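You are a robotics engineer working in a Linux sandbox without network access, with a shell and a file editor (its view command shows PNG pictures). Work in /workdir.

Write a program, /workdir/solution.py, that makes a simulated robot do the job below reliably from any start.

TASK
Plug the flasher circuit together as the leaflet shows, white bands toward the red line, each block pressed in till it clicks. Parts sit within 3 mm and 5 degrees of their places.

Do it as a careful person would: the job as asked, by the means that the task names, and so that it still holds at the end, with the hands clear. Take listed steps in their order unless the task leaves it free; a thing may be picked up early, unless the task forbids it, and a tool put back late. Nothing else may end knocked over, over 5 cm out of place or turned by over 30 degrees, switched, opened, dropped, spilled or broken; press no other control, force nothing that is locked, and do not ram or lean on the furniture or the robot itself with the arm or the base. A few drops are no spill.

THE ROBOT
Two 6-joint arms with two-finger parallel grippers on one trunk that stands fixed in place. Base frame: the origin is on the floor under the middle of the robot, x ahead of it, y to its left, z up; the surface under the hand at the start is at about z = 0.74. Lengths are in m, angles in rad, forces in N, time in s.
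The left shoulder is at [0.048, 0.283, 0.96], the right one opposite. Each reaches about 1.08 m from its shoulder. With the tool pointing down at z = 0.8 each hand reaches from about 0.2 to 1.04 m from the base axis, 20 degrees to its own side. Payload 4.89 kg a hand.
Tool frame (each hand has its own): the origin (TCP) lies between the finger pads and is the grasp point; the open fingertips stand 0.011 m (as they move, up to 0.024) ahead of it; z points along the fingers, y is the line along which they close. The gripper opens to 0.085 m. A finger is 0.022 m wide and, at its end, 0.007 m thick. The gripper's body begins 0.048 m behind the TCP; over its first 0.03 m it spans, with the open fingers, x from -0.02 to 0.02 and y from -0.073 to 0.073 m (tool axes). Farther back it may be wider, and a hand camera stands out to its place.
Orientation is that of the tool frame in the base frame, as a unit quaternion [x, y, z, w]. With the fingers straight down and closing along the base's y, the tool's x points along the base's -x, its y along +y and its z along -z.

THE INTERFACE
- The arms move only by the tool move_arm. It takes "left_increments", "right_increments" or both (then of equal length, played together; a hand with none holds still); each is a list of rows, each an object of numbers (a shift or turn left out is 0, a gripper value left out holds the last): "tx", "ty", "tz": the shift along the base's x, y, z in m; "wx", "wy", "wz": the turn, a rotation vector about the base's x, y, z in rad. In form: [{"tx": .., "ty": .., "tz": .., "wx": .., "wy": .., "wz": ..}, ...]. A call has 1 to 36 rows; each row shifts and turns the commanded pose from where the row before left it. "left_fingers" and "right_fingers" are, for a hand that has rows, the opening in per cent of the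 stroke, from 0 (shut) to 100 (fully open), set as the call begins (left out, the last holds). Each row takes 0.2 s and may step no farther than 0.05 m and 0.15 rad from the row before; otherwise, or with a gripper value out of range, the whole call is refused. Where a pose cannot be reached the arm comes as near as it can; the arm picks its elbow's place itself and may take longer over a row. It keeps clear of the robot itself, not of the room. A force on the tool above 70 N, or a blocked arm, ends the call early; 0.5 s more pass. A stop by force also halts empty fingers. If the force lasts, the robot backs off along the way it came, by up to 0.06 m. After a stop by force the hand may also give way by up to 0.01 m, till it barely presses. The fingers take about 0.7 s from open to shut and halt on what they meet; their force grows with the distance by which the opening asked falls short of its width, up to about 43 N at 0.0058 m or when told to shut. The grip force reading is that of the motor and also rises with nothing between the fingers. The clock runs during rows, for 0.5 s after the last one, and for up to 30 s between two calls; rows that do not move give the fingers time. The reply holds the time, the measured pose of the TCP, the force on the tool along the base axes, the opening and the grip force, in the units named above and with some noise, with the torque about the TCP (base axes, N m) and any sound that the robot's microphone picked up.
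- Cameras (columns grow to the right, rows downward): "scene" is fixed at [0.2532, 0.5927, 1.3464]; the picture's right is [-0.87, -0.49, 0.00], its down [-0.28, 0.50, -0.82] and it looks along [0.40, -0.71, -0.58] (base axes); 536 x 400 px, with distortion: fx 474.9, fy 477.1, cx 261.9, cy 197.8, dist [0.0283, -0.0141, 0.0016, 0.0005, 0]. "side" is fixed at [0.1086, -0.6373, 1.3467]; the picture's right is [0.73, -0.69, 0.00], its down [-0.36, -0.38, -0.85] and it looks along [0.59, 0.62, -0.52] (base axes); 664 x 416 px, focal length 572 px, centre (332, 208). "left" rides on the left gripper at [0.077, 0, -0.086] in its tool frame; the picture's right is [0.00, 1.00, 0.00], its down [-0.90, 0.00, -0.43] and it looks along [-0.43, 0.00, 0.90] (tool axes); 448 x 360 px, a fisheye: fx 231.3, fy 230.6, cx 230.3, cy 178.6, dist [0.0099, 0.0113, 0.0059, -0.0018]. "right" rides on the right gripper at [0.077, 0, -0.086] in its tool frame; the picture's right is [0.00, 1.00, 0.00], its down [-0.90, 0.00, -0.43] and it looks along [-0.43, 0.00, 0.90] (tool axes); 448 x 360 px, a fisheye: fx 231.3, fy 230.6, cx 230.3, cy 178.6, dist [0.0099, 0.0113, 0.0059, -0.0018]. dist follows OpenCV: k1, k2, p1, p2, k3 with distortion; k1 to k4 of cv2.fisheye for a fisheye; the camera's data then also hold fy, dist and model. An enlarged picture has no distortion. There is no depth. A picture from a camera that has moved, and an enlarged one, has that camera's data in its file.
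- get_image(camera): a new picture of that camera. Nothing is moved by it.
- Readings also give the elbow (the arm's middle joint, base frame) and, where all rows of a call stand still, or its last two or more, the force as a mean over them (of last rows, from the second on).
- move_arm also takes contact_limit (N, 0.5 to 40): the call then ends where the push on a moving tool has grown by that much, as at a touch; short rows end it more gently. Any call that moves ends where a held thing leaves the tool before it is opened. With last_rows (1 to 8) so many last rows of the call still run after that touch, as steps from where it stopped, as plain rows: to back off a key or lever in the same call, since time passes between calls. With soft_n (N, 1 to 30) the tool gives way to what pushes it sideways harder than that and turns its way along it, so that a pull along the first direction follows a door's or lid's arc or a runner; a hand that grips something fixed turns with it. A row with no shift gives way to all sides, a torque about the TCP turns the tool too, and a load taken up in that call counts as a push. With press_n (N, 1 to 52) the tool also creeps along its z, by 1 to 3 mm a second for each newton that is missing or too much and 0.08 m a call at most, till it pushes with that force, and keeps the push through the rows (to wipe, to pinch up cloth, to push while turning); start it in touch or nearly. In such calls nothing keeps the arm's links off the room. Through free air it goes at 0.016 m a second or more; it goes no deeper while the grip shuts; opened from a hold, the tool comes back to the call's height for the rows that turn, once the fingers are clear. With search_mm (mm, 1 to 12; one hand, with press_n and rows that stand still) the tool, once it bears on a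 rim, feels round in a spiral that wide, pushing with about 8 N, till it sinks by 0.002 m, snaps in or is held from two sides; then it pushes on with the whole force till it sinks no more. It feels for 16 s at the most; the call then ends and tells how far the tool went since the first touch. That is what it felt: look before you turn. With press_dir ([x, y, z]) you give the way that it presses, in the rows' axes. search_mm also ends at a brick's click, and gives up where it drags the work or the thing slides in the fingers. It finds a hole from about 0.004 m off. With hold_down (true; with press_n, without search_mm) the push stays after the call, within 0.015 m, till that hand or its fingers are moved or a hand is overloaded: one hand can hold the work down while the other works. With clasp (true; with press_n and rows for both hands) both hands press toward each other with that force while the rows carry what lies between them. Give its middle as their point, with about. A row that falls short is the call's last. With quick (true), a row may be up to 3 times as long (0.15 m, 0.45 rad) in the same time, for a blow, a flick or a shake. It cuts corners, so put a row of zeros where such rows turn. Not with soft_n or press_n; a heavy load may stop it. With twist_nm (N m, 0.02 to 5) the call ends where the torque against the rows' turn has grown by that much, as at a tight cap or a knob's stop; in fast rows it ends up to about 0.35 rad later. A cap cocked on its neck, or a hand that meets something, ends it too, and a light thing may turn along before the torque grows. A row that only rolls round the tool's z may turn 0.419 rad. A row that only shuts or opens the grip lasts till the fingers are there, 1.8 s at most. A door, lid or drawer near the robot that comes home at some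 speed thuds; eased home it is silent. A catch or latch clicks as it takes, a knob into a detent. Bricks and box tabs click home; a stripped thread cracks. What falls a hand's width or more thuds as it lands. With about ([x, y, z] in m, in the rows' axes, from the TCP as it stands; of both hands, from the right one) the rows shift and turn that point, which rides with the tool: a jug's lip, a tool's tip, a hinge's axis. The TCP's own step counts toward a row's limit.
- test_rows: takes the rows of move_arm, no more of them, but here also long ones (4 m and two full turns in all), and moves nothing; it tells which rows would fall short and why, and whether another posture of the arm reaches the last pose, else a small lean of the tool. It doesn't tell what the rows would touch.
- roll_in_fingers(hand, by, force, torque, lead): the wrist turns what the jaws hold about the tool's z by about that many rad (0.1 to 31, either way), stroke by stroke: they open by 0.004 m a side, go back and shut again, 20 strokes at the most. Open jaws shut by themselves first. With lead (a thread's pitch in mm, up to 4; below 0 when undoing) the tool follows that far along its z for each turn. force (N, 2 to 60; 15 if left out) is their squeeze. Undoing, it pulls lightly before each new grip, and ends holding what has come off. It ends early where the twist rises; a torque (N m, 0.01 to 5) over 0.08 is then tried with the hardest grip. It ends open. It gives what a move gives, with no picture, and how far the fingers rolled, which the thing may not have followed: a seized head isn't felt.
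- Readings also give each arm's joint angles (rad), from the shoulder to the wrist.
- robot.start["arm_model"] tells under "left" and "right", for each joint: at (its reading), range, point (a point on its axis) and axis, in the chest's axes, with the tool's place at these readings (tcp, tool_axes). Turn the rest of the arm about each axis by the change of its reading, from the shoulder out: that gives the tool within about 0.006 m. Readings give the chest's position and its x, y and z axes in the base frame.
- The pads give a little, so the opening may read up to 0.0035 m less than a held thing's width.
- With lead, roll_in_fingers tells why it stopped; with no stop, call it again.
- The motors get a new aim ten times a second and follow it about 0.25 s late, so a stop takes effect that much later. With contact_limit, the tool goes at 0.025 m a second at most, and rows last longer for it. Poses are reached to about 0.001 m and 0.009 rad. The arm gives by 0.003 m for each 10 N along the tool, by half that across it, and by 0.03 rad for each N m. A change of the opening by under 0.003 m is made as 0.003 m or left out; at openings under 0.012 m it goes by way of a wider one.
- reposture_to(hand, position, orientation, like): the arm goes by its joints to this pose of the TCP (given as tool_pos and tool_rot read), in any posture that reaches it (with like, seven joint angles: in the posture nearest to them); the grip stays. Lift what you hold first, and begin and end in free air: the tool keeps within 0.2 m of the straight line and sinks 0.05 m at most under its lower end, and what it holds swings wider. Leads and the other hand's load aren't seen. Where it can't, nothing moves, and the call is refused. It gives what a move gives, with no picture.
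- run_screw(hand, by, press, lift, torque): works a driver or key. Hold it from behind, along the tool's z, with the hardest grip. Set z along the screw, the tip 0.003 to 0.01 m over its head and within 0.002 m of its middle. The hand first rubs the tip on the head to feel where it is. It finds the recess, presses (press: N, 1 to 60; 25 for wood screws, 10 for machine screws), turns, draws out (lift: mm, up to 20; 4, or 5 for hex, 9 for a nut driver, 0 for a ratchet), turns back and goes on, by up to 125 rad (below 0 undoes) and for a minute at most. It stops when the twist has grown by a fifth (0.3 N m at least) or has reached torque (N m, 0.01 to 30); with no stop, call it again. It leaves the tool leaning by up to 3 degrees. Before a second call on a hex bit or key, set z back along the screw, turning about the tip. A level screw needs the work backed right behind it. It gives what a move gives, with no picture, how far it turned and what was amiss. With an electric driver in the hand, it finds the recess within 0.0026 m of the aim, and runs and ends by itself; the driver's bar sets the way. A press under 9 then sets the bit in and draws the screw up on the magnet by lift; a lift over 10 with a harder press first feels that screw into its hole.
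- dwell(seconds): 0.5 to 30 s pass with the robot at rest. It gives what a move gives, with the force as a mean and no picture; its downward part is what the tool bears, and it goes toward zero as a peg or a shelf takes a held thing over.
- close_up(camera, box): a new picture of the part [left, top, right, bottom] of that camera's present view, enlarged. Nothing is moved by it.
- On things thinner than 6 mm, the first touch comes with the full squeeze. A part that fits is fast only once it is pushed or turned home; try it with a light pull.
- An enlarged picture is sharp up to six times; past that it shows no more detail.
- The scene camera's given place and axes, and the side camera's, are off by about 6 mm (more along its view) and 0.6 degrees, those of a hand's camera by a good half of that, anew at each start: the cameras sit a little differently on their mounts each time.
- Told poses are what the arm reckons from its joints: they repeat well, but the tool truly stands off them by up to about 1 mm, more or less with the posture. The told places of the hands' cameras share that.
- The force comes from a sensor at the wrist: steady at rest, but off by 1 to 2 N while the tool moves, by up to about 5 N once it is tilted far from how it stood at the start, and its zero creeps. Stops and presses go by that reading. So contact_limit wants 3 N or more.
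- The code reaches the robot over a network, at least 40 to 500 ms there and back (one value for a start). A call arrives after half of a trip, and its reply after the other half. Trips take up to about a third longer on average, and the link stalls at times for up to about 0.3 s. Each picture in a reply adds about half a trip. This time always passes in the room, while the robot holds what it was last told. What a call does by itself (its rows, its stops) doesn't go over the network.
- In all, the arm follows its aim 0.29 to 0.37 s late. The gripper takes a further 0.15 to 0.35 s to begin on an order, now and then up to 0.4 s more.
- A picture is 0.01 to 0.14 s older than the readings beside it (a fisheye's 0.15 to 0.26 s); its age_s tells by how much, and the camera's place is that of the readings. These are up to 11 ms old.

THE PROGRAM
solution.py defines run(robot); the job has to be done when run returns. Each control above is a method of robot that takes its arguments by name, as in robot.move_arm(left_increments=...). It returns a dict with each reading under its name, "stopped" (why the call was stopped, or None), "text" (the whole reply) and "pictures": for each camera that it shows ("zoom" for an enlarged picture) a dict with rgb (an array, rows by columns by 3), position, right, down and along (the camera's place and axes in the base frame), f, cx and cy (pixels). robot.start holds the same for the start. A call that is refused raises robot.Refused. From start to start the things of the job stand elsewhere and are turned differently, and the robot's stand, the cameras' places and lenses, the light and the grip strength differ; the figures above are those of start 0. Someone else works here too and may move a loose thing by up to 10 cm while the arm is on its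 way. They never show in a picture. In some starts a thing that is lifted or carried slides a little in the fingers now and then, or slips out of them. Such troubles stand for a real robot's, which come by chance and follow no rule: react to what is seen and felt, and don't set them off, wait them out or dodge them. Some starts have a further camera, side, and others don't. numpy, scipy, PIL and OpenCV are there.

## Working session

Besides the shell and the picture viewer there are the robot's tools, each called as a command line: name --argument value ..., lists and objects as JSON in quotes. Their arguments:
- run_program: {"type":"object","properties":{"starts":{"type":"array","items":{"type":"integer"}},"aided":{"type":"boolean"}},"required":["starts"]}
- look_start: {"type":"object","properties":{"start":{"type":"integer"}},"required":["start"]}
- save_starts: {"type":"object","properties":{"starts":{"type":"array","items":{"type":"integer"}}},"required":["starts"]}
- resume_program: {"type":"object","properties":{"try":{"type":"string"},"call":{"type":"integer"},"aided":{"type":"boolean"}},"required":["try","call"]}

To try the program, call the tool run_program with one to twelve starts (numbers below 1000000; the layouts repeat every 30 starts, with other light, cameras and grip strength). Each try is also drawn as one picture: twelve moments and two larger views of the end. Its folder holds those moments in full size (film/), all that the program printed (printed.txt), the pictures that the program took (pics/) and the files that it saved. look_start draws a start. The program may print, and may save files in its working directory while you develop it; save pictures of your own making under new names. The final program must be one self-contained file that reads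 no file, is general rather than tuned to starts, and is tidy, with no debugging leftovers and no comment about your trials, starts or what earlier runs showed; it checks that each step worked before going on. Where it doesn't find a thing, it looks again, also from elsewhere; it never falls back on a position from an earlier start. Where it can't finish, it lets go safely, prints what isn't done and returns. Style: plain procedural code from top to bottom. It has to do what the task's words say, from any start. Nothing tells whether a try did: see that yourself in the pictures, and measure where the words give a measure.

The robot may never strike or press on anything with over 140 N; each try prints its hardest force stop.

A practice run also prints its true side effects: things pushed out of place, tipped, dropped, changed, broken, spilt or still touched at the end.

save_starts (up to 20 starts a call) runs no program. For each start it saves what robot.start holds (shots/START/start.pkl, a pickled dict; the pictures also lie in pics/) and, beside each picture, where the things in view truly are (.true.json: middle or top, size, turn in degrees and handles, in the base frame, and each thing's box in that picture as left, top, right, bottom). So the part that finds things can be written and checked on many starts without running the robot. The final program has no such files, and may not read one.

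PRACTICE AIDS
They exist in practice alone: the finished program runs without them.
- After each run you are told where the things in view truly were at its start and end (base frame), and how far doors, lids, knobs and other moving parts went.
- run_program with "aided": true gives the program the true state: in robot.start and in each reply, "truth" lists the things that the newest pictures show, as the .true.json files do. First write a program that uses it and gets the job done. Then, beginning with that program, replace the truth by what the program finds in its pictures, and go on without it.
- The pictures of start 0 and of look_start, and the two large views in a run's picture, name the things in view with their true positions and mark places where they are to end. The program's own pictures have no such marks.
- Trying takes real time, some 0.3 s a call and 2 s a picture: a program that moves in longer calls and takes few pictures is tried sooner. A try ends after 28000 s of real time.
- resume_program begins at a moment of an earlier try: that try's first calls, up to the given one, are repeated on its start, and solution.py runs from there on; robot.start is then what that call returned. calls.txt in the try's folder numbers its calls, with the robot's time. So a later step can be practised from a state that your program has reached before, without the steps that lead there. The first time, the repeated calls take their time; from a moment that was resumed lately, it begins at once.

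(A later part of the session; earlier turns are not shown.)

```bash
cd /workdir && cut -c1-170 runs/011_start0/printed.txt | sed -n 1,135p
```

```text
[6 7] find_panel True [674.0, 19.0, 764.0]
[18 29] calibrate left True [673.9, 20.8, 764.0] -90.26
[31 56] calibrate right True [674.1, 20.7, 764.5] -90.04
[35 65]  fit#0 identify blue left ok [50.16, 38.48, 0.7, 1.0, 0.71] [50.0, 25.0] [526.0, 74.0, 749.0] up [0.0, -1.0, -0.0]
[36 65]  fit#1 identify transistor left ok [93.55, 54.89, 0.73, 1.0, 0.91] [94.0, 47.0] [508.0, 196.0, 749.0] up [0.0, -1.0, 0.0]
[37 65]  fit#2 identify lamp left ok [87.7, 44.92, 0.5, 1.0, 0.96] [88.0, 24.0] [503.0, -40.0, 749.0] up [-0.0, -1.0, -0.0]
[40 72]  fit#3 identify capacitor left ok [63.32, 50.78, 0.74, 0.97, 0.75] [63.0, 38.0] [747.0, 201.0, 749.0] up [0.0, -1.0, 0.0]
[41 72]  fit#4 identify purple left ok [44.45, 50.45, 0.65, 0.96, -1.0] [44.0, 44.0] [681.0, 250.0, 769.0] up [0.0, 0.0, 1.0]
[44 78]  fit#5 identify yellow left ok [82.12, 57.56, 0.83, 0.89, 0.92] [82.0, 59.0] [813.0, 224.0, 749.0] up [0.0, -1.0, -0.0]
[45 78]  fit#6 identify lamp left NO [29.62, 32.47, 0.37, 0.94, 0.06] [30.0, 21.0] [885.0, 53.0, 757.0] up [1.0, -0.0, 0.0]
[55 97]  fit#7 identify yellow right ok [21.88, 32.84, 0.62, 1.0, -1.0] [22.0, 22.0] [592.0, -148.0, 770.0] up [0.0, 0.0, 1.0]
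[56 97]  fit#8 identify blue right ok [76.56, 57.37, 0.85, 0.82, 0.89] [77.0, 49.0] [532.0, -218.0, 749.0] up [-0.0, -1.0, -0.0]
[59 103]  fit#9 identify purple right ok [48.68, 51.74, 0.71, 0.99, -1.0] [49.0, 48.0] [612.0, -282.0, 769.0] up [0.0, -0.0, 1.0]
[62 108]  fit#10 identify capacitor right ok [95.38, 51.5, 0.72, 0.96, 0.81] [95.0, 60.0] [765.0, -246.0, 749.0] up [0.0, -1.0, 0.0]
[63 108]  fit#11 identify lamp right ok [88.1, 41.59, 0.58, 1.0, 0.93] [88.0, 37.0] [764.0, -158.0, 749.0] up [-0.0, -1.0, 0.0]
[68 116]  fit#12 identify transistor right ok [93.32, 54.46, 0.69, 1.0, 0.93] [93.0, 44.0] [656.0, -365.0, 749.0] up [0.0, -1.0, 0.0]
[70 122] survey ['blue', 'blue', 'capacitor', 'capacitor', 'lamp', 'lamp', 'purple', 'purple', 'transistor', 'transistor', 'yellow', 'yellow'] 2
[73 128]  fit#13 identify blue left ok [65.09, 42.75, 0.76, 0.88, 0.9] [65.0, 31.0] [526.0, 74.0, 749.0] up [-0.0, -1.0, 0.0]
[74 128] GRASP ('blue', 'left', 'ends', [0.0, 0.0, 18.5], 44.0)
[78 135]  fit#14 pick_up blue left ok [69.28, 45.1, 0.8, 0.93, 0.91] [142.0, 72.0] d [-0.0, 1.0, 0.5] [0.2, 0.3, 0.1]
[83 145] pick_up True [0.0319, 0.0851] [[0.1, 0.8, -0.3], [-0.3, -0.5, -0.4]]
[87 152]  fit#15 measure_held blue left ok [47.27, 41.16, 0.76, 0.38, 0.89] [47.0, 47.0] hold [-1.1, 1.2, 19.2] [0.0, 3.2, 0.0]
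[92 162]  fit#16 hand_over blue right ok [30.85, 39.11, 0.92, 0.74, -1.0] [31.0] d [1.1, -1.9, -0.9] [0.0, 0.0, 0.0]
[97 171] hand_over True [0.0456, 0.0179] [[-0.1, 1.8, -0.6], [0.5, -0.6, -0.9]]
[102 182]  fit#17 measure_held blue right ok [46.1, 44.42, 0.79, 0.97, -1.0] [46.0, 40.0] hold [-1.2, 0.5, 18.5] [0.1, -0.2, -0.2]
[103 182]  panel True 215 [673.5, 20.1, 764.3] -90.05
[105 184]  fit#18 measure_held blue right ok [49.69, 47.73, 0.85, 0.98, -1.0] [50.0, 34.0] hold [-1.1, 0.5, 18.4] [0.2, 0.8, -0.4]
[106 184]  panel True 185 [673.5, 20.0, 764.3] -90.09
[106 184] line_up True [0.0456, 0.0179] [[0.0, 0.3, 0.0], [-0.5, -0.2, -0.5]]
[108 187]   move right {'press_n': 22.0} [0.7328, -0.01, 0.7939] [-3.8, -2.4, 20.8] 0.0179 heard snap None
[108 190] PRESS True [0.7, 0.7, -0.7]
[110 194] PLUG True ['R3']
[113 199]  fit#19 identify blue right ok [57.64, 40.69, 0.81, 1.0, 0.91] [58.0, 27.0] [532.0, -218.0, 749.0] up [-0.0, -1.0, -0.0]
[115 199]  fit#20 identify blue right NO [5.21, 28.94, 0.44, 0.43, 0.11] [5.0, 4.0] [433.0, -339.0, 750.0] up [0.0, -1.0, 0.0]
[115 199] GRASP ('blue', 'right', 'ends', [0.0, 0.0, 18.5], 44.0)
[119 208]  fit#21 pick_up blue right ok [53.37, 42.6, 0.84, 1.0, 0.72] [15.0, -19.0] d [-1.4, 0.6, -0.2] [-0.2, 0.2, 0.2]
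[124 218] pick_up False [0.0456, 0.0437] [[0.0, 0.4, 0.2], [-0.8, 0.0, -0.3]]
[127 222]  fit#22 identify blue right NO [-26.06, 0.42, 0.01, 0.0, -1.0] [-26.0, -26.0] [543.0, -226.0, 765.0] up [-0.0, -0.0, 1.0]
[129 222]  fit#23 identify blue right ok [57.94, 43.06, 0.82, 1.0, 0.84] [58.0, 29.0] [493.0, -292.0, 749.0] up [-0.0, -1.0, 0.0]
[130 222]  fit#24 identify blue right NO [3.82, 29.2, 0.44, 0.37, 0.11] [4.0, 3.0] [435.0, -339.0, 750.0] up [0.0, -1.0, -0.0]
[132 231]  fit#25 identify blue right NO [-20.18, 0.0, 0.0, 0.0, -1.0] [-20.0, -20.0] [545.0, -202.0, 765.0] up [0.0, 0.0, 1.0]
[134 231]  fit#26 identify blue right NO [11.14, 1.13, 0.01, 1.0, -1.0] [11.0, 11.0] [347.0, -214.0, 765.0] up [0.0, -0.0, 1.0]
[135 231]  fit#27 identify blue right NO [11.28, 1.27, 0.02, 1.0, -1.0] [11.0, 11.0] [362.0, -231.0, 765.0] up [-0.0, 0.0, 1.0]
[136 231]  fit#28 identify blue right NO [11.25, 1.24, 0.02, 1.0, -1.0] [11.0, 11.0] [361.0, -232.0, 765.0] up [-0.0, -0.0, 1.0]
[137 231]  fit#29 identify blue right NO [11.24, 1.23, 0.02, 1.0, -1.0] [11.0, 11.0] [359.0, -223.0, 765.0] up [-0.0, 0.0, 1.0]
[138 231]  fit#30 identify blue right NO [11.17, 1.16, 0.01, 1.0, -1.0] [11.0, 11.0] [359.0, -212.0, 765.0] up [-0.0, -0.0, 1.0]
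[139 231]  fit#31 identify blue right NO [11.43, 1.42, 0.02, 1.0, -1.0] [11.0, 11.0] [362.0, -233.0, 765.0] up [-0.0, -0.0, 1.0]
[140 231]  fit#32 identify blue right NO [11.33, 1.32, 0.02, 1.0, -1.0] [11.0, 11.0] [363.0, -231.0, 765.0] up [0.0, 0.0, 1.0]
[141 231]  fit#33 identify blue right NO [11.42, 1.41, 0.02, 1.0, -1.0] [11.0, 11.0] [361.0, -232.0, 765.0] up [0.0, -0.0, 1.0]
[142 231]  fit#34 identify blue right NO [11.1, 1.09, 0.01, 1.0, -1.0] [11.0, 11.0] [370.0, -232.0, 765.0] up [0.0, -0.0, 1.0]
[143 231]  fit#35 identify blue right NO [12.0, 1.99, 0.03, 1.0, -1.0] [12.0, 12.0] [364.0, -219.0, 765.0] up [-0.0, -0.0, 1.0]
[144 231]  fit#36 identify blue right NO [11.34, 1.33, 0.02, 1.0, -1.0] [11.0, 11.0] [356.0, -223.0, 765.0] up [-0.0, -0.0, 1.0]
[145 231]  fit#37 identify blue right NO [11.02, 1.01, 0.01, 1.0, -1.0] [11.0, 11.0] [363.0, -232.0, 765.0] up [-0.0, 0.0, 1.0]
[146 231]  fit#38 identify blue right NO [11.15, 1.14, 0.01, 1.0, -1.0] [11.0, 11.0] [363.0, -232.0, 765.0] up [-0.0, -0.0, 1.0]
[147 231]  fit#39 identify blue right NO [11.43, 1.42, 0.02, 1.0, -1.0] [11.0, 11.0] [361.0, -233.0, 765.0] up [-0.0, -0.0, 1.0]
[148 231]  fit#40 identify blue right NO [11.45, 1.44, 0.02, 1.0, -1.0] [11.0, 11.0] [362.0, -232.0, 765.0] up [-0.0, 0.0, 1.0]
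[149 231]  fit#41 identify blue right NO [11.45, 1.44, 0.02, 1.0, -1.0] [11.0, 11.0] [364.0, -224.0, 765.0] up [-0.0, 0.0, 1.0]
[150 231]  fit#42 identify blue right NO [11.27, 1.26, 0.02, 1.0, -1.0] [11.0, 11.0] [361.0, -232.0, 765.0] up [0.0, -0.0, 1.0]
[151 231]  fit#43 identify blue right NO [11.12, 1.11, 0.01, 1.0, -1.0] [11.0, 11.0] [360.0, -222.0, 765.0] up [0.0, -0.0, 1.0]
[152 231]  fit#44 identify blue right NO [11.57, 1.56, 0.02, 1.0, -1.0] [12.0, 12.0] [351.0, -241.0, 765.0] up [-0.0, 0.0, 1.0]
[153 231]  fit#45 identify blue right NO [11.46, 1.45, 0.02, 1.0, -1.0] [11.0, 11.0] [363.0, -233.0, 765.0] up [0.0, -0.0, 1.0]
[154 231]  fit#46 identify blue right NO [11.43, 1.42, 0.02, 1.0, -1.0] [11.0, 11.0] [369.0, -221.0, 765.0] up [0.0, -0.0, 1.0]
[155 231]  fit#47 identify blue right NO [11.66, 1.65, 0.02, 1.0, -1.0] [12.0, 12.0] [363.0, -233.0, 765.0] up [0.0, -0.0, 1.0]
[156 231]  fit#48 identify blue right NO [11.25, 1.24, 0.02, 1.0, -1.0] [11.0, 11.0] [363.0, -232.0, 765.0] up [-0.0, -0.0, 1.0]
[157 231]  fit#49 identify blue right NO [11.98, 1.97, 0.03, 1.0, -1.0] [12.0, 12.0] [362.0, -231.0, 765.0] up [0.0, -0.0, 1.0]
[158 231]  fit#50 identify blue right NO [12.01, 2.0, 0.03, 1.0, -1.0] [12.0, 12.0] [363.0, -232.0, 765.0] up [0.0, -0.0, 1.0]
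[159 231]  fit#51 identify blue right NO [11.64, 1.63, 0.02, 1.0, -1.0] [12.0, 12.0] [351.0, -227.0, 765.0] up [-0.0, 0.0, 1.0]
[160 231]  fit#52 identify blue right NO [11.89, 1.93, 0.02, 1.0, -1.0] [12.0, 12.0] [361.0, -243.0, 765.0] up [0.0, 0.0, 1.0]
[161 231]  fit#53 identify blue right NO [11.46, 1.53, 0.02, 1.0, -1.0] [11.0, 11.0] [373.0, -240.0, 765.0] up [-0.0, 0.0, 1.0]
[162 231]  fit#54 identify blue right NO [11.63, 1.62, 0.02, 1.0, -1.0] [12.0, 12.0] [362.0, -232.0, 765.0] up [0.0, -0.0, 1.0]
[163 231]  fit#55 identify blue right NO [11.6, 1.59, 0.02, 1.0, -1.0] [12.0, 12.0] [357.0, -224.0, 765.0] up [0.0, 0.0, 1.0]
[164 231]  fit#56 identify blue right NO [11.16, 1.15, 0.01, 1.0, -1.0] [11.0, 11.0] [362.0, -233.0, 765.0] up [0.0, 0.0, 1.0]
[165 231]  fit#57 identify blue right NO [11.35, 1.34, 0.02, 1.0, -1.0] [11.0, 11.0] [363.0, -232.0, 765.0] up [-0.0, -0.0, 1.0]
[166 231]  fit#58 identify blue right NO [11.45, 1.44, 0.02, 1.0, -1.0] [11.0, 11.0] [378.0, -216.0, 765.0] up [-0.0, 0.0, 1.0]
[167 231]  fit#59 identify blue right NO [11.33, 1.32, 0.02, 1.0, -1.0] [11.0, 11.0] [375.0, -217.0, 765.0] up [-0.0, 0.0, 1.0]
[168 231]  fit#60 identify blue right NO [11.15, 1.14, 0.01, 1.0, -1.0] [11.0, 11.0] [376.0, -216.0, 765.0] up [0.0, -0.0, 1.0]
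[169 231]  fit#61 identify blue right NO [11.38, 1.37, 0.02, 1.0, -1.0] [11.0, 11.0] [364.0, -231.0, 765.0] up [0.0, -0.0, 1.0]
[170 231]  fit#62 identify blue right NO [11.24, 1.23, 0.02, 1.0, -1.0] [11.0, 11.0] [363.0, -233.0, 765.0] up [-0.0, -0.0, 1.0]
[171 231]  fit#63 identify blue right NO [11.44, 1.43, 0.02, 1.0, -1.0] [11.0, 11.0] [363.0, -232.0, 765.0] up [0.0, -0.0, 1.0]
[172 231]  fit#64 identify blue right NO [11.24, 1.23, 0.02, 1.0, -1.0] [11.0, 11.0] [363.0, -233.0, 765.0] up [0.0, 0.0, 1.0]
[173 231]  fit#65 identify blue right NO [11.5, 1.49, 0.02, 1.0, -1.0] [12.0, 12.0] [357.0, -232.0, 765.0] up [0.0, -0.0, 1.0]
[174 231]  fit#66 identify blue right NO [11.56, 1.55, 0.02, 1.0, -1.0] [12.0, 12.0] [362.0, -233.0, 765.0] up [-0.0, 0.0, 1.0]
[175 231]  fit#67 identify blue right NO [11.31, 1.3, 0.02, 1.0, -1.0] [11.0, 11.0] [362.0, -232.0, 765.0] up [0.0, 0.0, 1.0]
[176 231]  fit#68 identify blue right NO [11.59, 1.58, 0.02, 1.0, -1.0] [12.0, 12.0] [374.0, -217.0, 765.0] up [-0.0, 0.0, 1.0]
[177 231]  fit#69 identify blue right NO [11.38, 1.37, 0.02, 1.0, -1.0] [11.0, 11.0] [362.0, -233.0, 765.0] up [0.0, -0.0, 1.0]
[178 231]  fit#70 identify blue right NO [11.49, 1.48, 0.02, 1.0, -1.0] [11.0, 11.0] [368.0, -222.0, 765.0] up [0.0, -0.0, 1.0]
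[179 231]  fit#71 identify blue right NO [11.28, 1.27, 0.02, 1.0, -1.0] [11.0, 11.0] [368.0, -225.0, 765.0] up [0.0, 0.0, 1.0]
[180 231]  fit#72 identify blue right NO [11.28, 1.27, 0.02, 1.0, -1.0] [11.0, 11.0] [363.0, -230.0, 765.0] up [-0.0, -0.0, 1.0]
[181 231]  fit#73 identify blue right NO [11.25, 1.24, 0.02, 1.0, -1.0] [11.0, 11.0] [368.0, -221.0, 765.0] up [0.0, 0.0, 1.0]
[182 231]  fit#74 identify blue right NO [11.57, 1.56, 0.02, 1.0, -1.0] [12.0, 11.0] [363.0, -233.0, 765.0] up [-0.0, -0.0, 1.0]
[183 231]  fit#75 identify blue right NO [11.24, 1.23, 0.02, 1.0, -1.0] [11.0, 11.0] [365.0, -228.0, 765.0] up [-0.0, 0.0, 1.0]
[184 231]  fit#76 identify blue right NO [11.67, 1.66, 0.02, 1.0, -1.0] [12.0, 12.0] [363.0, -233.0, 765.0] up [0.0, 0.0, 1.0]
[185 231]  fit#77 identify blue right NO [11.3, 1.29, 0.02, 1.0, -1.0] [11.0, 11.0] [377.0, -216.0, 765.0] up [0.0, -0.0, 1.0]
[186 231]  fit#78 identify blue right NO [11.61, 1.6, 0.02, 1.0, -1.0] [12.0, 11.0] [359.0, -223.0, 765.0] up [0.0, 0.0, 1.0]
[187 231]  fit#79 identify blue right NO [11.18, 1.17, 0.01, 1.0, -1.0] [11.0, 11.0] [377.0, -218.0, 765.0] up [0.0, -0.0, 1.0]
[188 231]  fit#80 identify blue right NO [18.49, 27.58, 0.39, 0.8, 0.08] [18.0, 18.0] [425.0, -293.0, 765.0] up [-0.0, 0.0, 1.0]
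[190 348]  fit#81 identify blue right ok [56.8, 40.83, 0.81, 1.0, 0.88] [57.0, 17.0] [493.0, -292.0, 749.0] up [-0.0, -1.0, -0.0]
[192 348]  fit#82 identify blue right NO [-3.89, 21.77, 0.31, 0.28, 0.07] [-4.0, -4.0] [436.0, -127.0, 764.0] up [-0.0, 0.0, 1.0]
[193 348]  fit#83 identify blue right NO [0.1, 16.29, 0.33, 0.33, -1.0] [0.0, 0.0] [434.0, -197.0, 765.0] up [-0.0, -0.0, 1.0]
[194 348]  fit#84 identify blue right NO [5.47, 3.88, 0.13, 0.4, 0.56] [5.0, 4.0] [436.0, -317.0, 757.0] up [-1.0, 0.0, 0.0]
[195 348]  fit#85 identify blue right NO [1.93, 0.32, 0.01, 0.16, 0.76] [2.0, 2.0] [442.0, -302.0, 757.0] up [-1.0, 0.0, -0.0]
[196 348]  fit#86 identify blue right NO [-0.14, 0.84, 0.02, 0.09, 0.79] [-0.0, -1.0] [442.0, -232.0, 757.0] up [-1.0, 0.0, 0.0]
[196 348] GRASP ('blue', 'right', 'ends', [0.0, 0.0, 18.5], 44.0)
[200 363]  fit#87 pick_up blue right ok [57.87, 42.4, 0.84, 1.0, 0.86] [123.0, 69.0] d [-0.0, 0.6, -0.2] [-0.5, 0.1, 0.3]
[205 373] pick_up True [0.0456, 0.0319] [[-0.5, 0.3, -0.1], [-0.1, -0.1, 0.4]]
[209 380]  fit#88 measure_held blue right ok [51.74, 44.17, 0.93, 1.0, 0.6] [52.0, 41.0] hold [-1.3, 0.4, 19.5] [0.1, 0.9, -0.1]
[214 389]  fit#89 hand_over blue left ok [35.2, 44.86, 0.95, 0.76, -1.0] [35.0] d [0.1, -0.9, -0.5] [-0.1, -0.0, 0.1]
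[219 398] hand_over True [0.0179, 0.0456] [[-0.6, 1.8, -0.2], [0.3, -0.4, -0.7]]
[224 408]  fit#90 measure_held blue left ok [50.17, 49.25, 0.86, 0.96, -1.0] [50.0, 29.0] hold [-0.1, 0.3, 18.0] [0.1, -1.2, -0.1]
[225 408]  panel True 215 [673.3, 20.2, 763.8] -90.35
[227 411]  fit#91 measure_held blue left ok [48.98, 47.12, 0.82, 0.99, -1.0] [49.0, 37.0] hold [0.0, 0.4, 17.7] [0.1, 1.6, -0.2]
[228 411]  panel True 209 [673.2, 20.2, 763.7] -90.34
[230 413]  fit#92 measure_held blue left ok [50.35, 48.37, 0.84, 0.99, -1.0] [50.0, 36.0] hold [-0.0, 0.4, 17.8] [0.1, 0.9, -0.3]
[231 413]  panel True 211 [673.5, 20.1, 763.7] -90.33
[231 413] line_up True [0.0179, 0.0456] [[-0.3, 0.2, 0.4], [-0.5, 0.8, 0.5]]
[233 416]   move left {'press_n': 22.0} [0.7337, 0.05, 0.793] [-2.9, 4.6, 20.8] 0.0179 heard snap None
[233 419] PRESS True [0.4, 0.7, -0.4]
[235 422] PLUG True ['R3', 'R2']
[239 432]  fit#93 identify yellow right ok [35.86, 45.24, 0.93, 1.0, -1.0] [36.0, 36.0] [591.0, -147.0, 769.0] up [-0.0, -0.0, 1.0]
[240 432] GRASP ('yellow', 'right', 'top', [0.0, 0.0, 17.5], 30.0)
[244 439]  fit#94 pick_up yellow right ok [36.82, 46.2, 0.95, 1.0, -1.0] [88.0, 73.0] d [-0.4, 0.2, -1.2] [-179.7, 0.0, -0.6]
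[244 439] pick_up False [0.0296, 0.0296] [[-0.4, -0.1, 0.2], [0.1, -0.4, 0.1]]
[247 443]  fit#95 identify yellow right ok [36.15, 45.53, 0.94, 1.0, -1.0] [36.0, 36.0] [592.0, -147.0, 769.0] up [0.0, 0.0, 1.0]
[248 443] GRASP ('yellow', 'right', 'top', [0.0, 0.0, 17.5], 30.0)
[252 451]  fit#96 pick_up yellow right ok [37.0, 46.38, 0.96, 1.0, -1.0] [102.0, 90.0] d [0.4, -0.2, -1.0] [179.6, 0.2, -0.4]
[252 451] pick_up False [0.0296, 0.0296] [[-0.4, 0.2, 0.4], [0.0, 0.1, 0.3]]
[255 455]  fit#97 identify yellow right ok [36.38, 45.76, 0.95, 1.0, -1.0] [36.0, 36.0] [592.0, -147.0, 769.0] up [0.0, -0.0, 1.0]
[256 455] GRASP ('yellow', 'right', 'top', [0.0, 0.0, 17.5], 30.0)
[260 463]  fit#98 pick_up yellow right ok [36.79, 46.17, 0.95, 1.0, -1.0] [100.0, 87.0] d [-0.3, 0.1, -0.8] [-179.8, -0.1, -0.4]
[260 463] pick_up False [0.0296, 0.0296] [[-0.3, 0.0, 0.1], [-0.2, -0.5, 0.5]]
[263 467]  fit#99 identify yellow right ok [36.73, 46.11, 0.95, 1.0, -1.0] [37.0, 37.0] [592.0, -147.0, 769.0] up [-0.0, 0.0, 1.0]
[264 467] GRASP ('yellow', 'right', 'top', [0.0, 0.0, 17.5], 30.0)
[268 475]  fit#100 pick_up yellow right ok [37.81, 47.19, 0.98, 1.0, -1.0] [108.0, 94.0] d [0.3, -0.2, -0.7] [179.5, 0.1, -0.5]
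[268 475] pick_up False [0.0296, 0.0296] [[-0.6, 0.2, 0.4], [0.4, -0.1, 0.4]]
[271 479]  fit#101 identify yellow right ok [36.2, 45.58, 0.94, 1.0, -1.0] [36.0, 36.0] [592.0, -147.0, 769.0] up [-0.0, -0.0, 1.0]
```

```bash
cd /workdir && wc -l src/*.py && cat src/10_base.py
```

```text
  441 src/10_base.py
   79 src/20_calib.py
  227 src/30_blocks.py
  159 src/40_survey.py
  125 src/50_plan.py
  187 src/60_handle.py
   36 src/70_main.py
 1254 total
"""Plugs the flasher circuit together with two hands.

A block that lies on its side is picked up by its ends and passed to the other
hand, which takes it from the top and presses it into its socket. Everything is
located with the hand cameras, which are first calibrated on the panel's print.
A pose is a 4 x 4 matrix in the base frame; lengths are in metres.
"""
import functools
import itertools

import cv2
import numpy as np
from scipy.optimize import least_squares
from scipy.spatial.transform import Rotation

MM = 0.001
HANDS = ("left", "right")
OTHER = {"left": "right", "right": "left"}
SIDE = {"left": 1.0, "right": -1.0}
UP = np.array([0.0, 0.0, 1.0])
DOWN = np.diag([-1.0, 1.0, -1.0])
STROKE = 0.085
NOMINAL_TABLE = 0.74
TRAVEL_HEIGHT = 0.13
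FINGERTIP = 23.5 * MM
# Boxes round a finger: half width, inner and outer face from the pad, near and far end from the tip.
FINGER = np.array([[11, 0, 7.5, 0, 38], [7.5, 7.5, 14, 6.5, 38], [20, 0, 34, 38, 70], [20, 10, 48, 70, 100]]) * MM

# Panel frame: origin in the middle of its top, y toward the red line.
PANEL_SIZE = np.array([264, 214, 24]) * MM
POSTS = np.array([[-118, 90], [-118, -92]]) * MM
TRACES = np.array(
    [[-108, 90, 90, 90], [-108, -92, 90, -92]]
    + [[s * x0, y0, s * x1, y1] for s in (-1, 1) for x0, y0, x1, y1 in (
        (90, 88, 90, 75), (30, 88, 30, 75), (90, 45, 90, 29), (30, 45, 30, -18),
        (90, -1, 90, -40), (90, -76, 90, -90), (88, -20, 72, -20), (43, -20, 32, -20),
        (27, -22, 4, -35.6), (-4, -40.4, -27, -54.2), (32, -56, 85, -56))]) * MM
# The leaflet's steps in their order: kind of block, and name, x, y and turn of its sockets.
LEAFLET = (
    ("blue", (("R2", -30, 60, 90), ("R3", 30, 60, 90))),
    ("yellow", (("R1", -90, 60, 90), ("R4", 90, 60, 90))),
    ("lamp", (("D1", -90, 14, 90), ("D2", 90, 14, 90))),
    ("capacitor", (("C1", -57.5, -20, 0), ("C2", 57.5, -20, 0))),
    ("transistor", (("T1", -90, -58, 90), ("T2", 90, -58, 90))),
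)

# Block frame: origin in the middle of the body, x toward the white band, pins along -z.
HALF_WIDTH, HALF_HEIGHT, PIN_LENGTH, PIN_RADIUS, BEVEL = np.array([9, 12, 12, 1.6, 1.2]) * MM
KINDS = ("blue", "yellow", "lamp", "capacitor", "transistor", "purple")
BANDED = ("lamp", "transistor")
HALF_LENGTH = {kind: (19 if kind == "transistor" else 16) * MM for kind in KINDS}
PINS = {kind: np.array([13, 2, -13] if kind == "transistor" else [9.5, -9.5]) * MM for kind in KINDS}
# The white band: its two edges from the block's end, and how far it reaches down the sides.
BAND = np.array([9, 2, 8]) * MM
# The part on a block's top: its x, half length, half width and height.
PARTS = {kind: np.array([0, 6, 2.5, 5]) * MM for kind in KINDS}
PARTS.update(lamp=np.array([-4, 3, 3, 10]) * MM, capacitor=np.array([0, 9, 3, 7]) * MM,
             transistor=np.array([-4, 3.5, 3.5, 6]) * MM)
HOLDER_SIZE = np.array([152, 128, 17]) * MM
# Hue, its tolerance and least saturation. A lamp is known by its red part.
COLOURS = {"blue": (222, 17, 0.32), "yellow": (47, 12, 0.42), "lamp": (358, 13, 0.5), "capacitor": (17, 11, 0.4),
           "transistor": (149, 21, 0.26), "purple": (295, 52, 0.2), "red": (352, 16, 0.25), "wood": (32, 10, 0.17)}
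# Brightness and two colour differences, weighted so that shadows count for less than paint.
CONTRAST = np.array([[0.33, 0.33, 0.33], [1.0, -1.0, 0.0], [0.5, 0.5, -1.0]])
# Sorts of edge on a block with their weights, and the feature maps that follow the eight of edges.
OUTLINE, PIN, STRIPE, CREASE = range(4)
EDGE_WEIGHTS = np.array([1.0, 0.0, 1.5, 0.3])
PAINT, WHITE, RED = 8, 9, 10
SEARCH_WEIGHTS = np.array([1.0, 0.8, 1.0, 0.7, 0, 0, 0, 0, 0.6, 1.0, 1.0])


# ---------------------------------------------------------------- geometry

def turn(vector):
    return Rotation.from_rotvec(vector).as_matrix()


def rotvec(matrix):
    return Rotation.from_matrix(matrix[:3, :3]).as_rotvec()


def pose_of(position=(0, 0, 0), axes=np.eye(3)):
    pose = np.eye(4)
    pose[:3, :3], pose[:3, 3] = axes, position
    return pose


def flat_pose(x, y, z, yaw):
    return pose_of((x, y, z), turn(UP * yaw))


def twist_pose(twist):
    return pose_of(twist[:3], turn(twist[3:]))


def shifted(pose, offset):
    return pose_of(pose[:3, 3] + offset, pose[:3, :3])


def yaw_of(pose):
    return np.arctan2(pose[1, 0], pose[0, 0])


def wrap(angle):
    return (angle + np.pi) % (2 * np.pi) - np.pi


def unit(vectors):
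    return vectors / (np.linalg.norm(vectors, axis=-1, keepdims=True) + 1e-12)


def to_base(pose, points):
    return points @ pose[:3, :3].T + pose[:3, 3]


def to_local(pose, points):
    return (points - pose[:3, 3]) @ pose[:3, :3]


def apart(a, b):
    return np.linalg.norm(a[:3, 3] - b[:3, 3])


def grid(*axes):
    return np.stack(np.meshgrid(*axes, indexing="ij"), -1).reshape(-1, len(axes)).astype(float)


def spread(low, high, step):
    return np.linspace(low, high, int(np.ceil((high - low) / step - 1e-6)) + 1)


def tool_pose(position, yaw=0.0, tilt=(0, 0, 0)):
    """The fingers point down, turned by yaw and then leaned by the rotation vector tilt."""
    return pose_of(position, turn(tilt) @ turn(UP * yaw) @ DOWN)


def yaw_and_tilt(pose):
    axis = np.cross(-UP, pose[:3, 2])
    tilt = unit(axis) * np.arctan2(np.linalg.norm(axis), -pose[2, 2])
    return yaw_of(turn(-tilt) @ pose[:3, :3] @ DOWN), tilt


# ---------------------------------------------------------------- arms

def arm_chain(model, joints):
    """The tool's pose in the chest's axes and its Jacobian at the given joint angles."""
    frame, axes, points = np.eye(4), [], []
    for axis, point, angle in zip(np.array(model["axis"]), np.array(model["point"]), joints - model["at"]):
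        axes.append(frame[:3, :3] @ axis)
        points.append(to_base(frame, point))
        rotation = cv2.Rodrigues(axis * angle)[0]
        frame = frame @ pose_of(point - rotation @ point, rotation)
    tool = frame @ pose_of(model["tcp"], np.array(model["tool_axes"]).T)
    return tool, np.hstack([np.cross(axes, tool[:3, 3] - points), axes]).T


def solve_joints(job, hand, pose):
    """Joint angles for the pose in the arm's starting posture, or None if it is out of easy reach."""
    model = job["arm_model"][hand]
    goal = np.linalg.inv(job["chest"]) @ pose
    joints = np.array(model["at"])
    joints[6] += yaw_and_tilt(arm_chain(model, joints)[0])[0] * -job["roll_sign"][hand]
    joints[6] += yaw_and_tilt(goal)[0] * job["roll_sign"][hand]
    for _ in range(30):
        tool, jacobian = arm_chain(model, joints)
        error = np.r_[goal[:3, 3] - tool[:3, 3], rotvec(goal[:3, :3] @ tool[:3, :3].T)]
        if np.abs(error).max() < 5e-4:
            joints[6] = wrap(joints[6])
            limits = np.array(model["range"])
            free = np.delete(np.minimum(joints - limits[:, 0], limits[:, 1] - joints), 2)
            return joints if free.min() > 0.06 and free[2] > 0.3 else None
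        step = jacobian.T @ np.linalg.solve(jacobian @ jacobian.T + 1e-4 * np.eye(6), error)
        joints = joints + step * min(1.0, 0.4 / np.abs(step).max())
    return None


def tool(job, hand):
    reading = job["reading"]
    return pose_of(reading[hand + "_tool_pos"], Rotation.from_quat(reading[hand + "_tool_rot"]).as_matrix())


def width(job, hand):
    return job["reading"][hand + "_gripper_width"]


def force(job, hand):
    return np.array(job["reading"].get(hand + "_mean force") or job["reading"][hand + "_wrist_force"])


def way_to(job, hand, goal, count=None):
    """Poses from the hand's present one to the goal, with the wrist rolling the way it is free to."""
    start = tool(job, hand)
    (yaw0, tilt0), (yaw1, tilt1) = yaw_and_tilt(start), yaw_and_tilt(goal)
    swing = wrap(yaw1 - yaw0)
    joints = solve_joints(job, hand, goal)
    if joints is not None:
        roll = (joints[6] - job["reading"][hand + "_joint angles"][6]) * job["roll_sign"][hand]
        swing += 2 * np.pi * np.round((roll - swing) / (2 * np.pi))
    if count is None:
        angle = np.hypot(swing, np.linalg.norm(tilt1 - tilt0))
        count = int(np.ceil(max(apart(start, goal) / 0.035, angle / 0.12, 1)))
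    return [tool_pose(start[:3, 3] + s * (goal[:3, 3] - start[:3, 3]), yaw0 + s * swing, tilt0 + s * (tilt1 - tilt0))
            for s in np.linspace(0, 1, count + 1)]


def rows_along(poses):
    steps = [np.r_[b[:3, 3] - a[:3, 3], rotvec(b[:3, :3] @ a[:3, :3].T)] for a, b in zip(poses, poses[1:])]
    return [dict(zip(("tx", "ty", "tz", "wx", "wy", "wz"), map(float, step))) for step in steps]


def still(count):
    return [{"tx": 0.0} for _ in range(count)]


def play(job, rows, **options):
    """Plays each hand's rows together; returns why the robot stopped, or None."""
    for first in range(0, max(map(len, rows.values())), 36):
        parts = {hand + "_increments": part[first:first + 36] for hand, part in rows.items()}
        job["reading"] = job["robot"].move_arm(**parts, **options)
        if job["reading"]["stopped"]:
            break
    return job["reading"]["stopped"]


def move(job, goals, **options):
    """Moves the hands named in goals straight to their poses; returns why they stopped, or None."""
    count = max(len(way_to(job, hand, goal)) for hand, goal in goals.items()) - 1
    rows = {hand: rows_along(way_to(job, hand, goal, count)) + still(2) for hand, goal in goals.items()}
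    return play(job, rows, **options)


def set_fingers(job, hand, opening):
    play(job, {hand: still(1)}, **{hand + "_fingers": float(np.clip(100 * opening / STROKE, 0, 100))})


def backed(pose, distance):
    """The tool's pose drawn back along its fingers."""
    return pose @ pose_of((0, 0, -distance))


def travel(job, hand, goal):
    """Goes to the goal high enough to clear the blocks and far enough back to clear the leaflet."""
    level, limit = job["table"] + TRAVEL_HEIGHT, job["panel"][0, 3] + 0.09
    start, end = (shifted(pose, UP * max(level - pose[2, 3], 0)) for pose in (tool(job, hand), goal))
    near_start, near_end = (shifted(pose, (min(limit - pose[0, 3], 0), 0, 0)) for pose in (start, end))
    route = [start, near_start, near_end, end] if apart(start, end) > 0.06 else [start, end]
    for pose in route + [goal]:
        present = tool(job, hand)
        if apart(pose, present) > 3 * MM or np.linalg.norm(rotvec(present.T @ pose)) > 0.03:
            if move(job, {hand: pose}):
                return False
    return apart(goal, tool(job, hand)) < 6 * MM


def park(job, hand):
    return travel(job, hand, tool_pose((0.5, 0.48 * SIDE[hand], job["table"] + 0.26)))


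# ---------------------------------------------------------------- cameras

def project(view, points):
    local = to_local(view["pose"], points)
    x, y, z = local[..., 0], local[..., 1], local[..., 2]
    if view["fisheye"]:
        radius = np.hypot(x, y) + 1e-12
        angle = np.arctan2(radius, z)
        scale = angle * np.polyval(np.r_[view["dist"][::-1], 1.0], angle ** 2) / radius
    else:
        scale = 1 / np.maximum(z, 1e-3)
    return np.stack([view["cx"] + view["f"] * scale * x, view["cy"] + view["fy"] * scale * y], -1)


def in_picture(view, pixels, margin=2):
    rows, columns = view["rgb"].shape[:2]
    return np.all((pixels >= margin) & (pixels <= np.array([columns, rows]) - 1 - margin), -1)


def sample(image, pixels):
    """Bilinear lookup at pixels, an array of rows by columns by 2."""
    return cv2.remap(image, pixels.astype(np.float32), None, cv2.INTER_LINEAR, borderMode=cv2.BORDER_REPLICATE)


def place_view(job, view):
    """Gives the view the tool's and the camera's pose, by the camera's told pose and the calibration."""
    calibration = job["calibration"][view["hand"]]
    view["tool"] = shifted(view["told"], -calibration["offset"]) @ np.linalg.inv(calibration["told_mount"])
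    view["pose"], view["fingers"] = view["tool"] @ calibration["mount"], finger_boxes(view["tool"], view["opening"])
    return view


def make_view(job, hand, picture):
    axes = np.array([picture["right"], picture["down"], picture["along"]]).T
    fisheye = picture.get("model") == "fisheye"
    shift = 0.0 if fisheye else 0.5
    return place_view(job, {
        "hand": hand, "rgb": np.asarray(picture["rgb"], np.float32), "opening": width(job, hand),
        "told": pose_of(picture["position"], Rotation.from_matrix(axes).as_matrix()),
        "fisheye": fisheye, "dist": picture.get("dist"), "f": picture["f"], "fy": picture.get("fy", picture["f"]),
        "cx": picture["cx"] - shift, "cy": picture["cy"] - shift})


def wide_view(job, hand):
    return make_view(job, hand, job["robot"].get_image(camera=hand)["pictures"][hand])


def close_view(job, hand, point, radius):
    """An enlarged picture of what lies within radius of the point, or None if that is out of view."""
    lens = dict(job["lens"][hand], pose=tool(job, hand) @ job["calibration"][hand]["mount"])
    middle = project(lens, point)
    if not in_picture(lens, middle, 12):
        return None
    half = max(radius * lens["f"] / np.linalg.norm(point - lens["pose"][:3, 3]), 30)
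    size = lens["rgb"].shape[1::-1]
    box = np.r_[np.maximum(middle - half, 0), np.minimum(middle + half, size)]
    reply = job["robot"].close_up(camera=hand, box=[int(round(edge)) for edge in box])
    return make_view(job, hand, reply["pictures"]["zoom"])


def plan_view(view, image, origin, shape, step):
    """The image laid out on the plane z = 0 of the pose origin, rows along its x and columns along its y."""
    points = grid(np.arange(shape[0]) * step, np.arange(shape[1]) * step, [0])
    pixels = project(view, to_base(origin, points)).reshape(*shape, 2)
    return sample(image, pixels), in_picture(view, pixels)


def best_peaks(response, offsets):
    """For each row of response, the offset of its peak (near ones preferred) and the peak's height."""
    inner = response[:, 1:-1]
    is_peak = (inner >= response[:, :-2]) & (inner > response[:, 2:])
    rating = np.where(is_peak, inner, 0) * np.exp(-0.7 * (offsets[1:-1] / offsets[-1]) ** 2)
    rows, index = np.arange(len(response)), rating.argmax(1) + 1
    before, peak, after = (response[rows, index + k] for k in (-1, 0, 1))
    fraction = np.clip(0.5 * (before - after) / np.minimum(before - 2 * peak + after, -1e-9), -0.5, 0.5)
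    return offsets[index] + fraction * (offsets[1] - offsets[0]), np.where(rating.max(1) > 0, peak, 0)


def match_lines(view, pose, points, tangents, targets):
    """Pairs model points with the picture's lines on which the targets lie (all in the model's frame)."""
    pixels = project(view, to_base(pose, targets))
    along = unit(project(view, to_base(pose, targets + tangents * 1e-4)) - pixels)
    scale = np.linalg.norm(to_base(pose, targets) - view["pose"][:3, 3], axis=1) / view["f"]
    return {"view": view, "points": points, "pixels": pixels,
            "normals": along[:, ::-1] * [1, -1] * scale[:, None]}


def line_errors(match, pose, view=None):
    pixels = project(view or match["view"], to_base(pose, match["points"]))
    return np.sum((pixels - match["pixels"]) * match["normals"], 1)


def fit_pose(matches, pose, prior, sigma, tolerance):
    """Robust fit of a pose to matched lines, drawn toward the prior by sigma (in the prior's axes)."""
    local = np.linalg.inv(prior) @ pose
    twist = np.r_[local[:3, 3], rotvec(local)]
    trust = np.concatenate([match["weights"] for match in matches])

    def errors(twist):
        return np.concatenate([line_errors(match, prior @ twist_pose(twist)) for match in matches])

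    error = errors(twist)
    jacobian = np.array([(errors(twist + 1e-5 * axis) - error) / 1e-5 for axis in np.eye(6)]).T
    step, stiffness = np.zeros(6), 1 / np.square(sigma)
    for _ in range(6):
        weights = trust / (1 + ((error + jacobian @ step) / tolerance) ** 2) ** 2 / (3 * tolerance) ** 2
        normal = jacobian.T @ (weights[:, None] * jacobian) + np.diag(stiffness)
        step = -np.linalg.solve(normal, jacobian.T @ (weights * error) + stiffness * twist)
    return prior @ twist_pose(twist + step)


# ---------------------------------------------------------------- panel

def socket_seat(socket):
    """The pose, in the panel's frame, of a block that is home in the socket."""
    _, x, y, angle = socket
    return flat_pose(x * MM, y * MM, HALF_HEIGHT, np.radians(angle))


def panel_probes():
    """Points on the printed traces and in the holes, with their tangents and half widths."""
    points, tangents, halves = [], [], []
    for x0, y0, x1, y1 in TRACES:
        a, b = np.array([x0, y0, 0]), np.array([x1, y1, 0])
        for s in spread(0, np.linalg.norm(b - a), 4 * MM):
            points.append(a + s * unit(b - a)), tangents.append(unit(b - a)), halves.append(0.8 * MM)
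    for kind, sockets in LEAFLET:
        for socket, pin, tangent in itertools.product(sockets, PINS[kind], np.eye(3)[:2]):
            points.append(to_base(socket_seat(socket), np.array([pin, 0, -HALF_HEIGHT])))
            tangents.append(tangent), halves.append(2.1 * MM)
    return np.array(points), np.array(tangents), np.array(halves)


def match_panel(view, pose, reach, covers):
    """Finds the panel's dark traces and holes within reach of where the pose puts them."""
    points, tangents, halves = panel_probes()
    across = np.cross(UP, tangents)
    offsets = np.linspace(-reach, reach, 31)
    blur = max(0.3 * MM * view["f"] / apart(view["pose"], pose), 0.6)
    shade = cv2.GaussianBlur(np.log(view["rgb"][..., 1] + 12), (0, 0), blur)

    def shade_at(multiple, extra=0.0):
        distance = offsets + (halves * multiple + extra)[:, None]
        return sample(shade, project(view, to_base(pose, points[:, None] + distance[..., None] * across[:, None])))

    gap = max(0.6 * MM, apart(view["pose"], pose) / view["f"])
    left, right = shade_at(-1, -gap) - shade_at(-0.6), shade_at(1, gap) - shade_at(0.6)
    found, height = best_peaks((left + right) / 2 - 0.25 * np.abs(left - right), offsets)
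    match = match_lines(view, pose, points, tangents, points + found[:, None] * across)
    match["weights"] = in_sight(view, to_base(pose, points), covers) * np.clip((height - 0.04) / 0.1, 0, 1)
    return match


def refine_panel(view, pose, reach=6 * MM, covers=()):
    """Fits the panel to one picture; returns its pose, how many probes agree with it, and their match."""
    prior = flat_pose(*pose[:3, 3], yaw_of(pose))
    for reach in (reach, reach, 3 * MM, 2 * MM, 1.2 * MM):
        match = match_panel(view, pose, reach, covers)
        pose = fit_pose([match], pose, prior, [0.02, 0.02, 0.006, 0.005, 0.005, 0.1], reach / 4)
    match["weights"] = match["weights"] * (np.abs(line_errors(match, pose)) < 0.35 * MM)
    return pose, match["weights"].sum(), match


def search_panel(view, height):
    """Looks for the panel's print anywhere on the table; returns its pose or None."""
    step, half = 2 * MM, 75
    origin = flat_pose(0.25, -0.5, height, 0)
    shade, valid = plan_view(view, np.log(view["rgb"][..., 1] + 12), origin, (800, 1000), step / 2)
    ridges = np.minimum(cv2.morphologyEx(shade, cv2.MORPH_BLACKHAT, np.ones((7, 7))), 0.3) * valid
    ridges = cv2.resize(ridges, None, fx=0.5, fy=0.5, interpolation=cv2.INTER_AREA)
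    ridges = cv2.GaussianBlur(ridges, (0, 0), 1.0) - cv2.GaussianBlur(ridges, (0, 0), 4.0)
    guesses = []
    for yaw in np.radians(np.arange(0, 360, 3)):
        pattern = np.zeros((2 * half + 1, 2 * half + 1), np.float32)
        for trace in TRACES:
            ends = trace.reshape(2, 2) @ turn(UP * yaw)[:2, :2].T / step + half
            cv2.line(pattern, *(tuple(map(int, end[::-1] * 16)) for end in ends), 1.0, 1, cv2.LINE_8, 4)
        _, score, _, (column, row) = cv2.minMaxLoc(cv2.matchTemplate(ridges, pattern, cv2.TM_CCORR))
        guesses.append((score / pattern.sum(), yaw, (row + half) * step, (column + half) * step))
    fits = [refine_panel(view, origin @ flat_pose(x, y, 0, yaw + flip))
            for _, yaw, x, y in sorted(guesses)[-4:] for flip in (0, np.pi)]
    pose, agreeing, _ = max(fits, key=lambda fit: fit[1])
    return pose if agreeing > 110 else None
```

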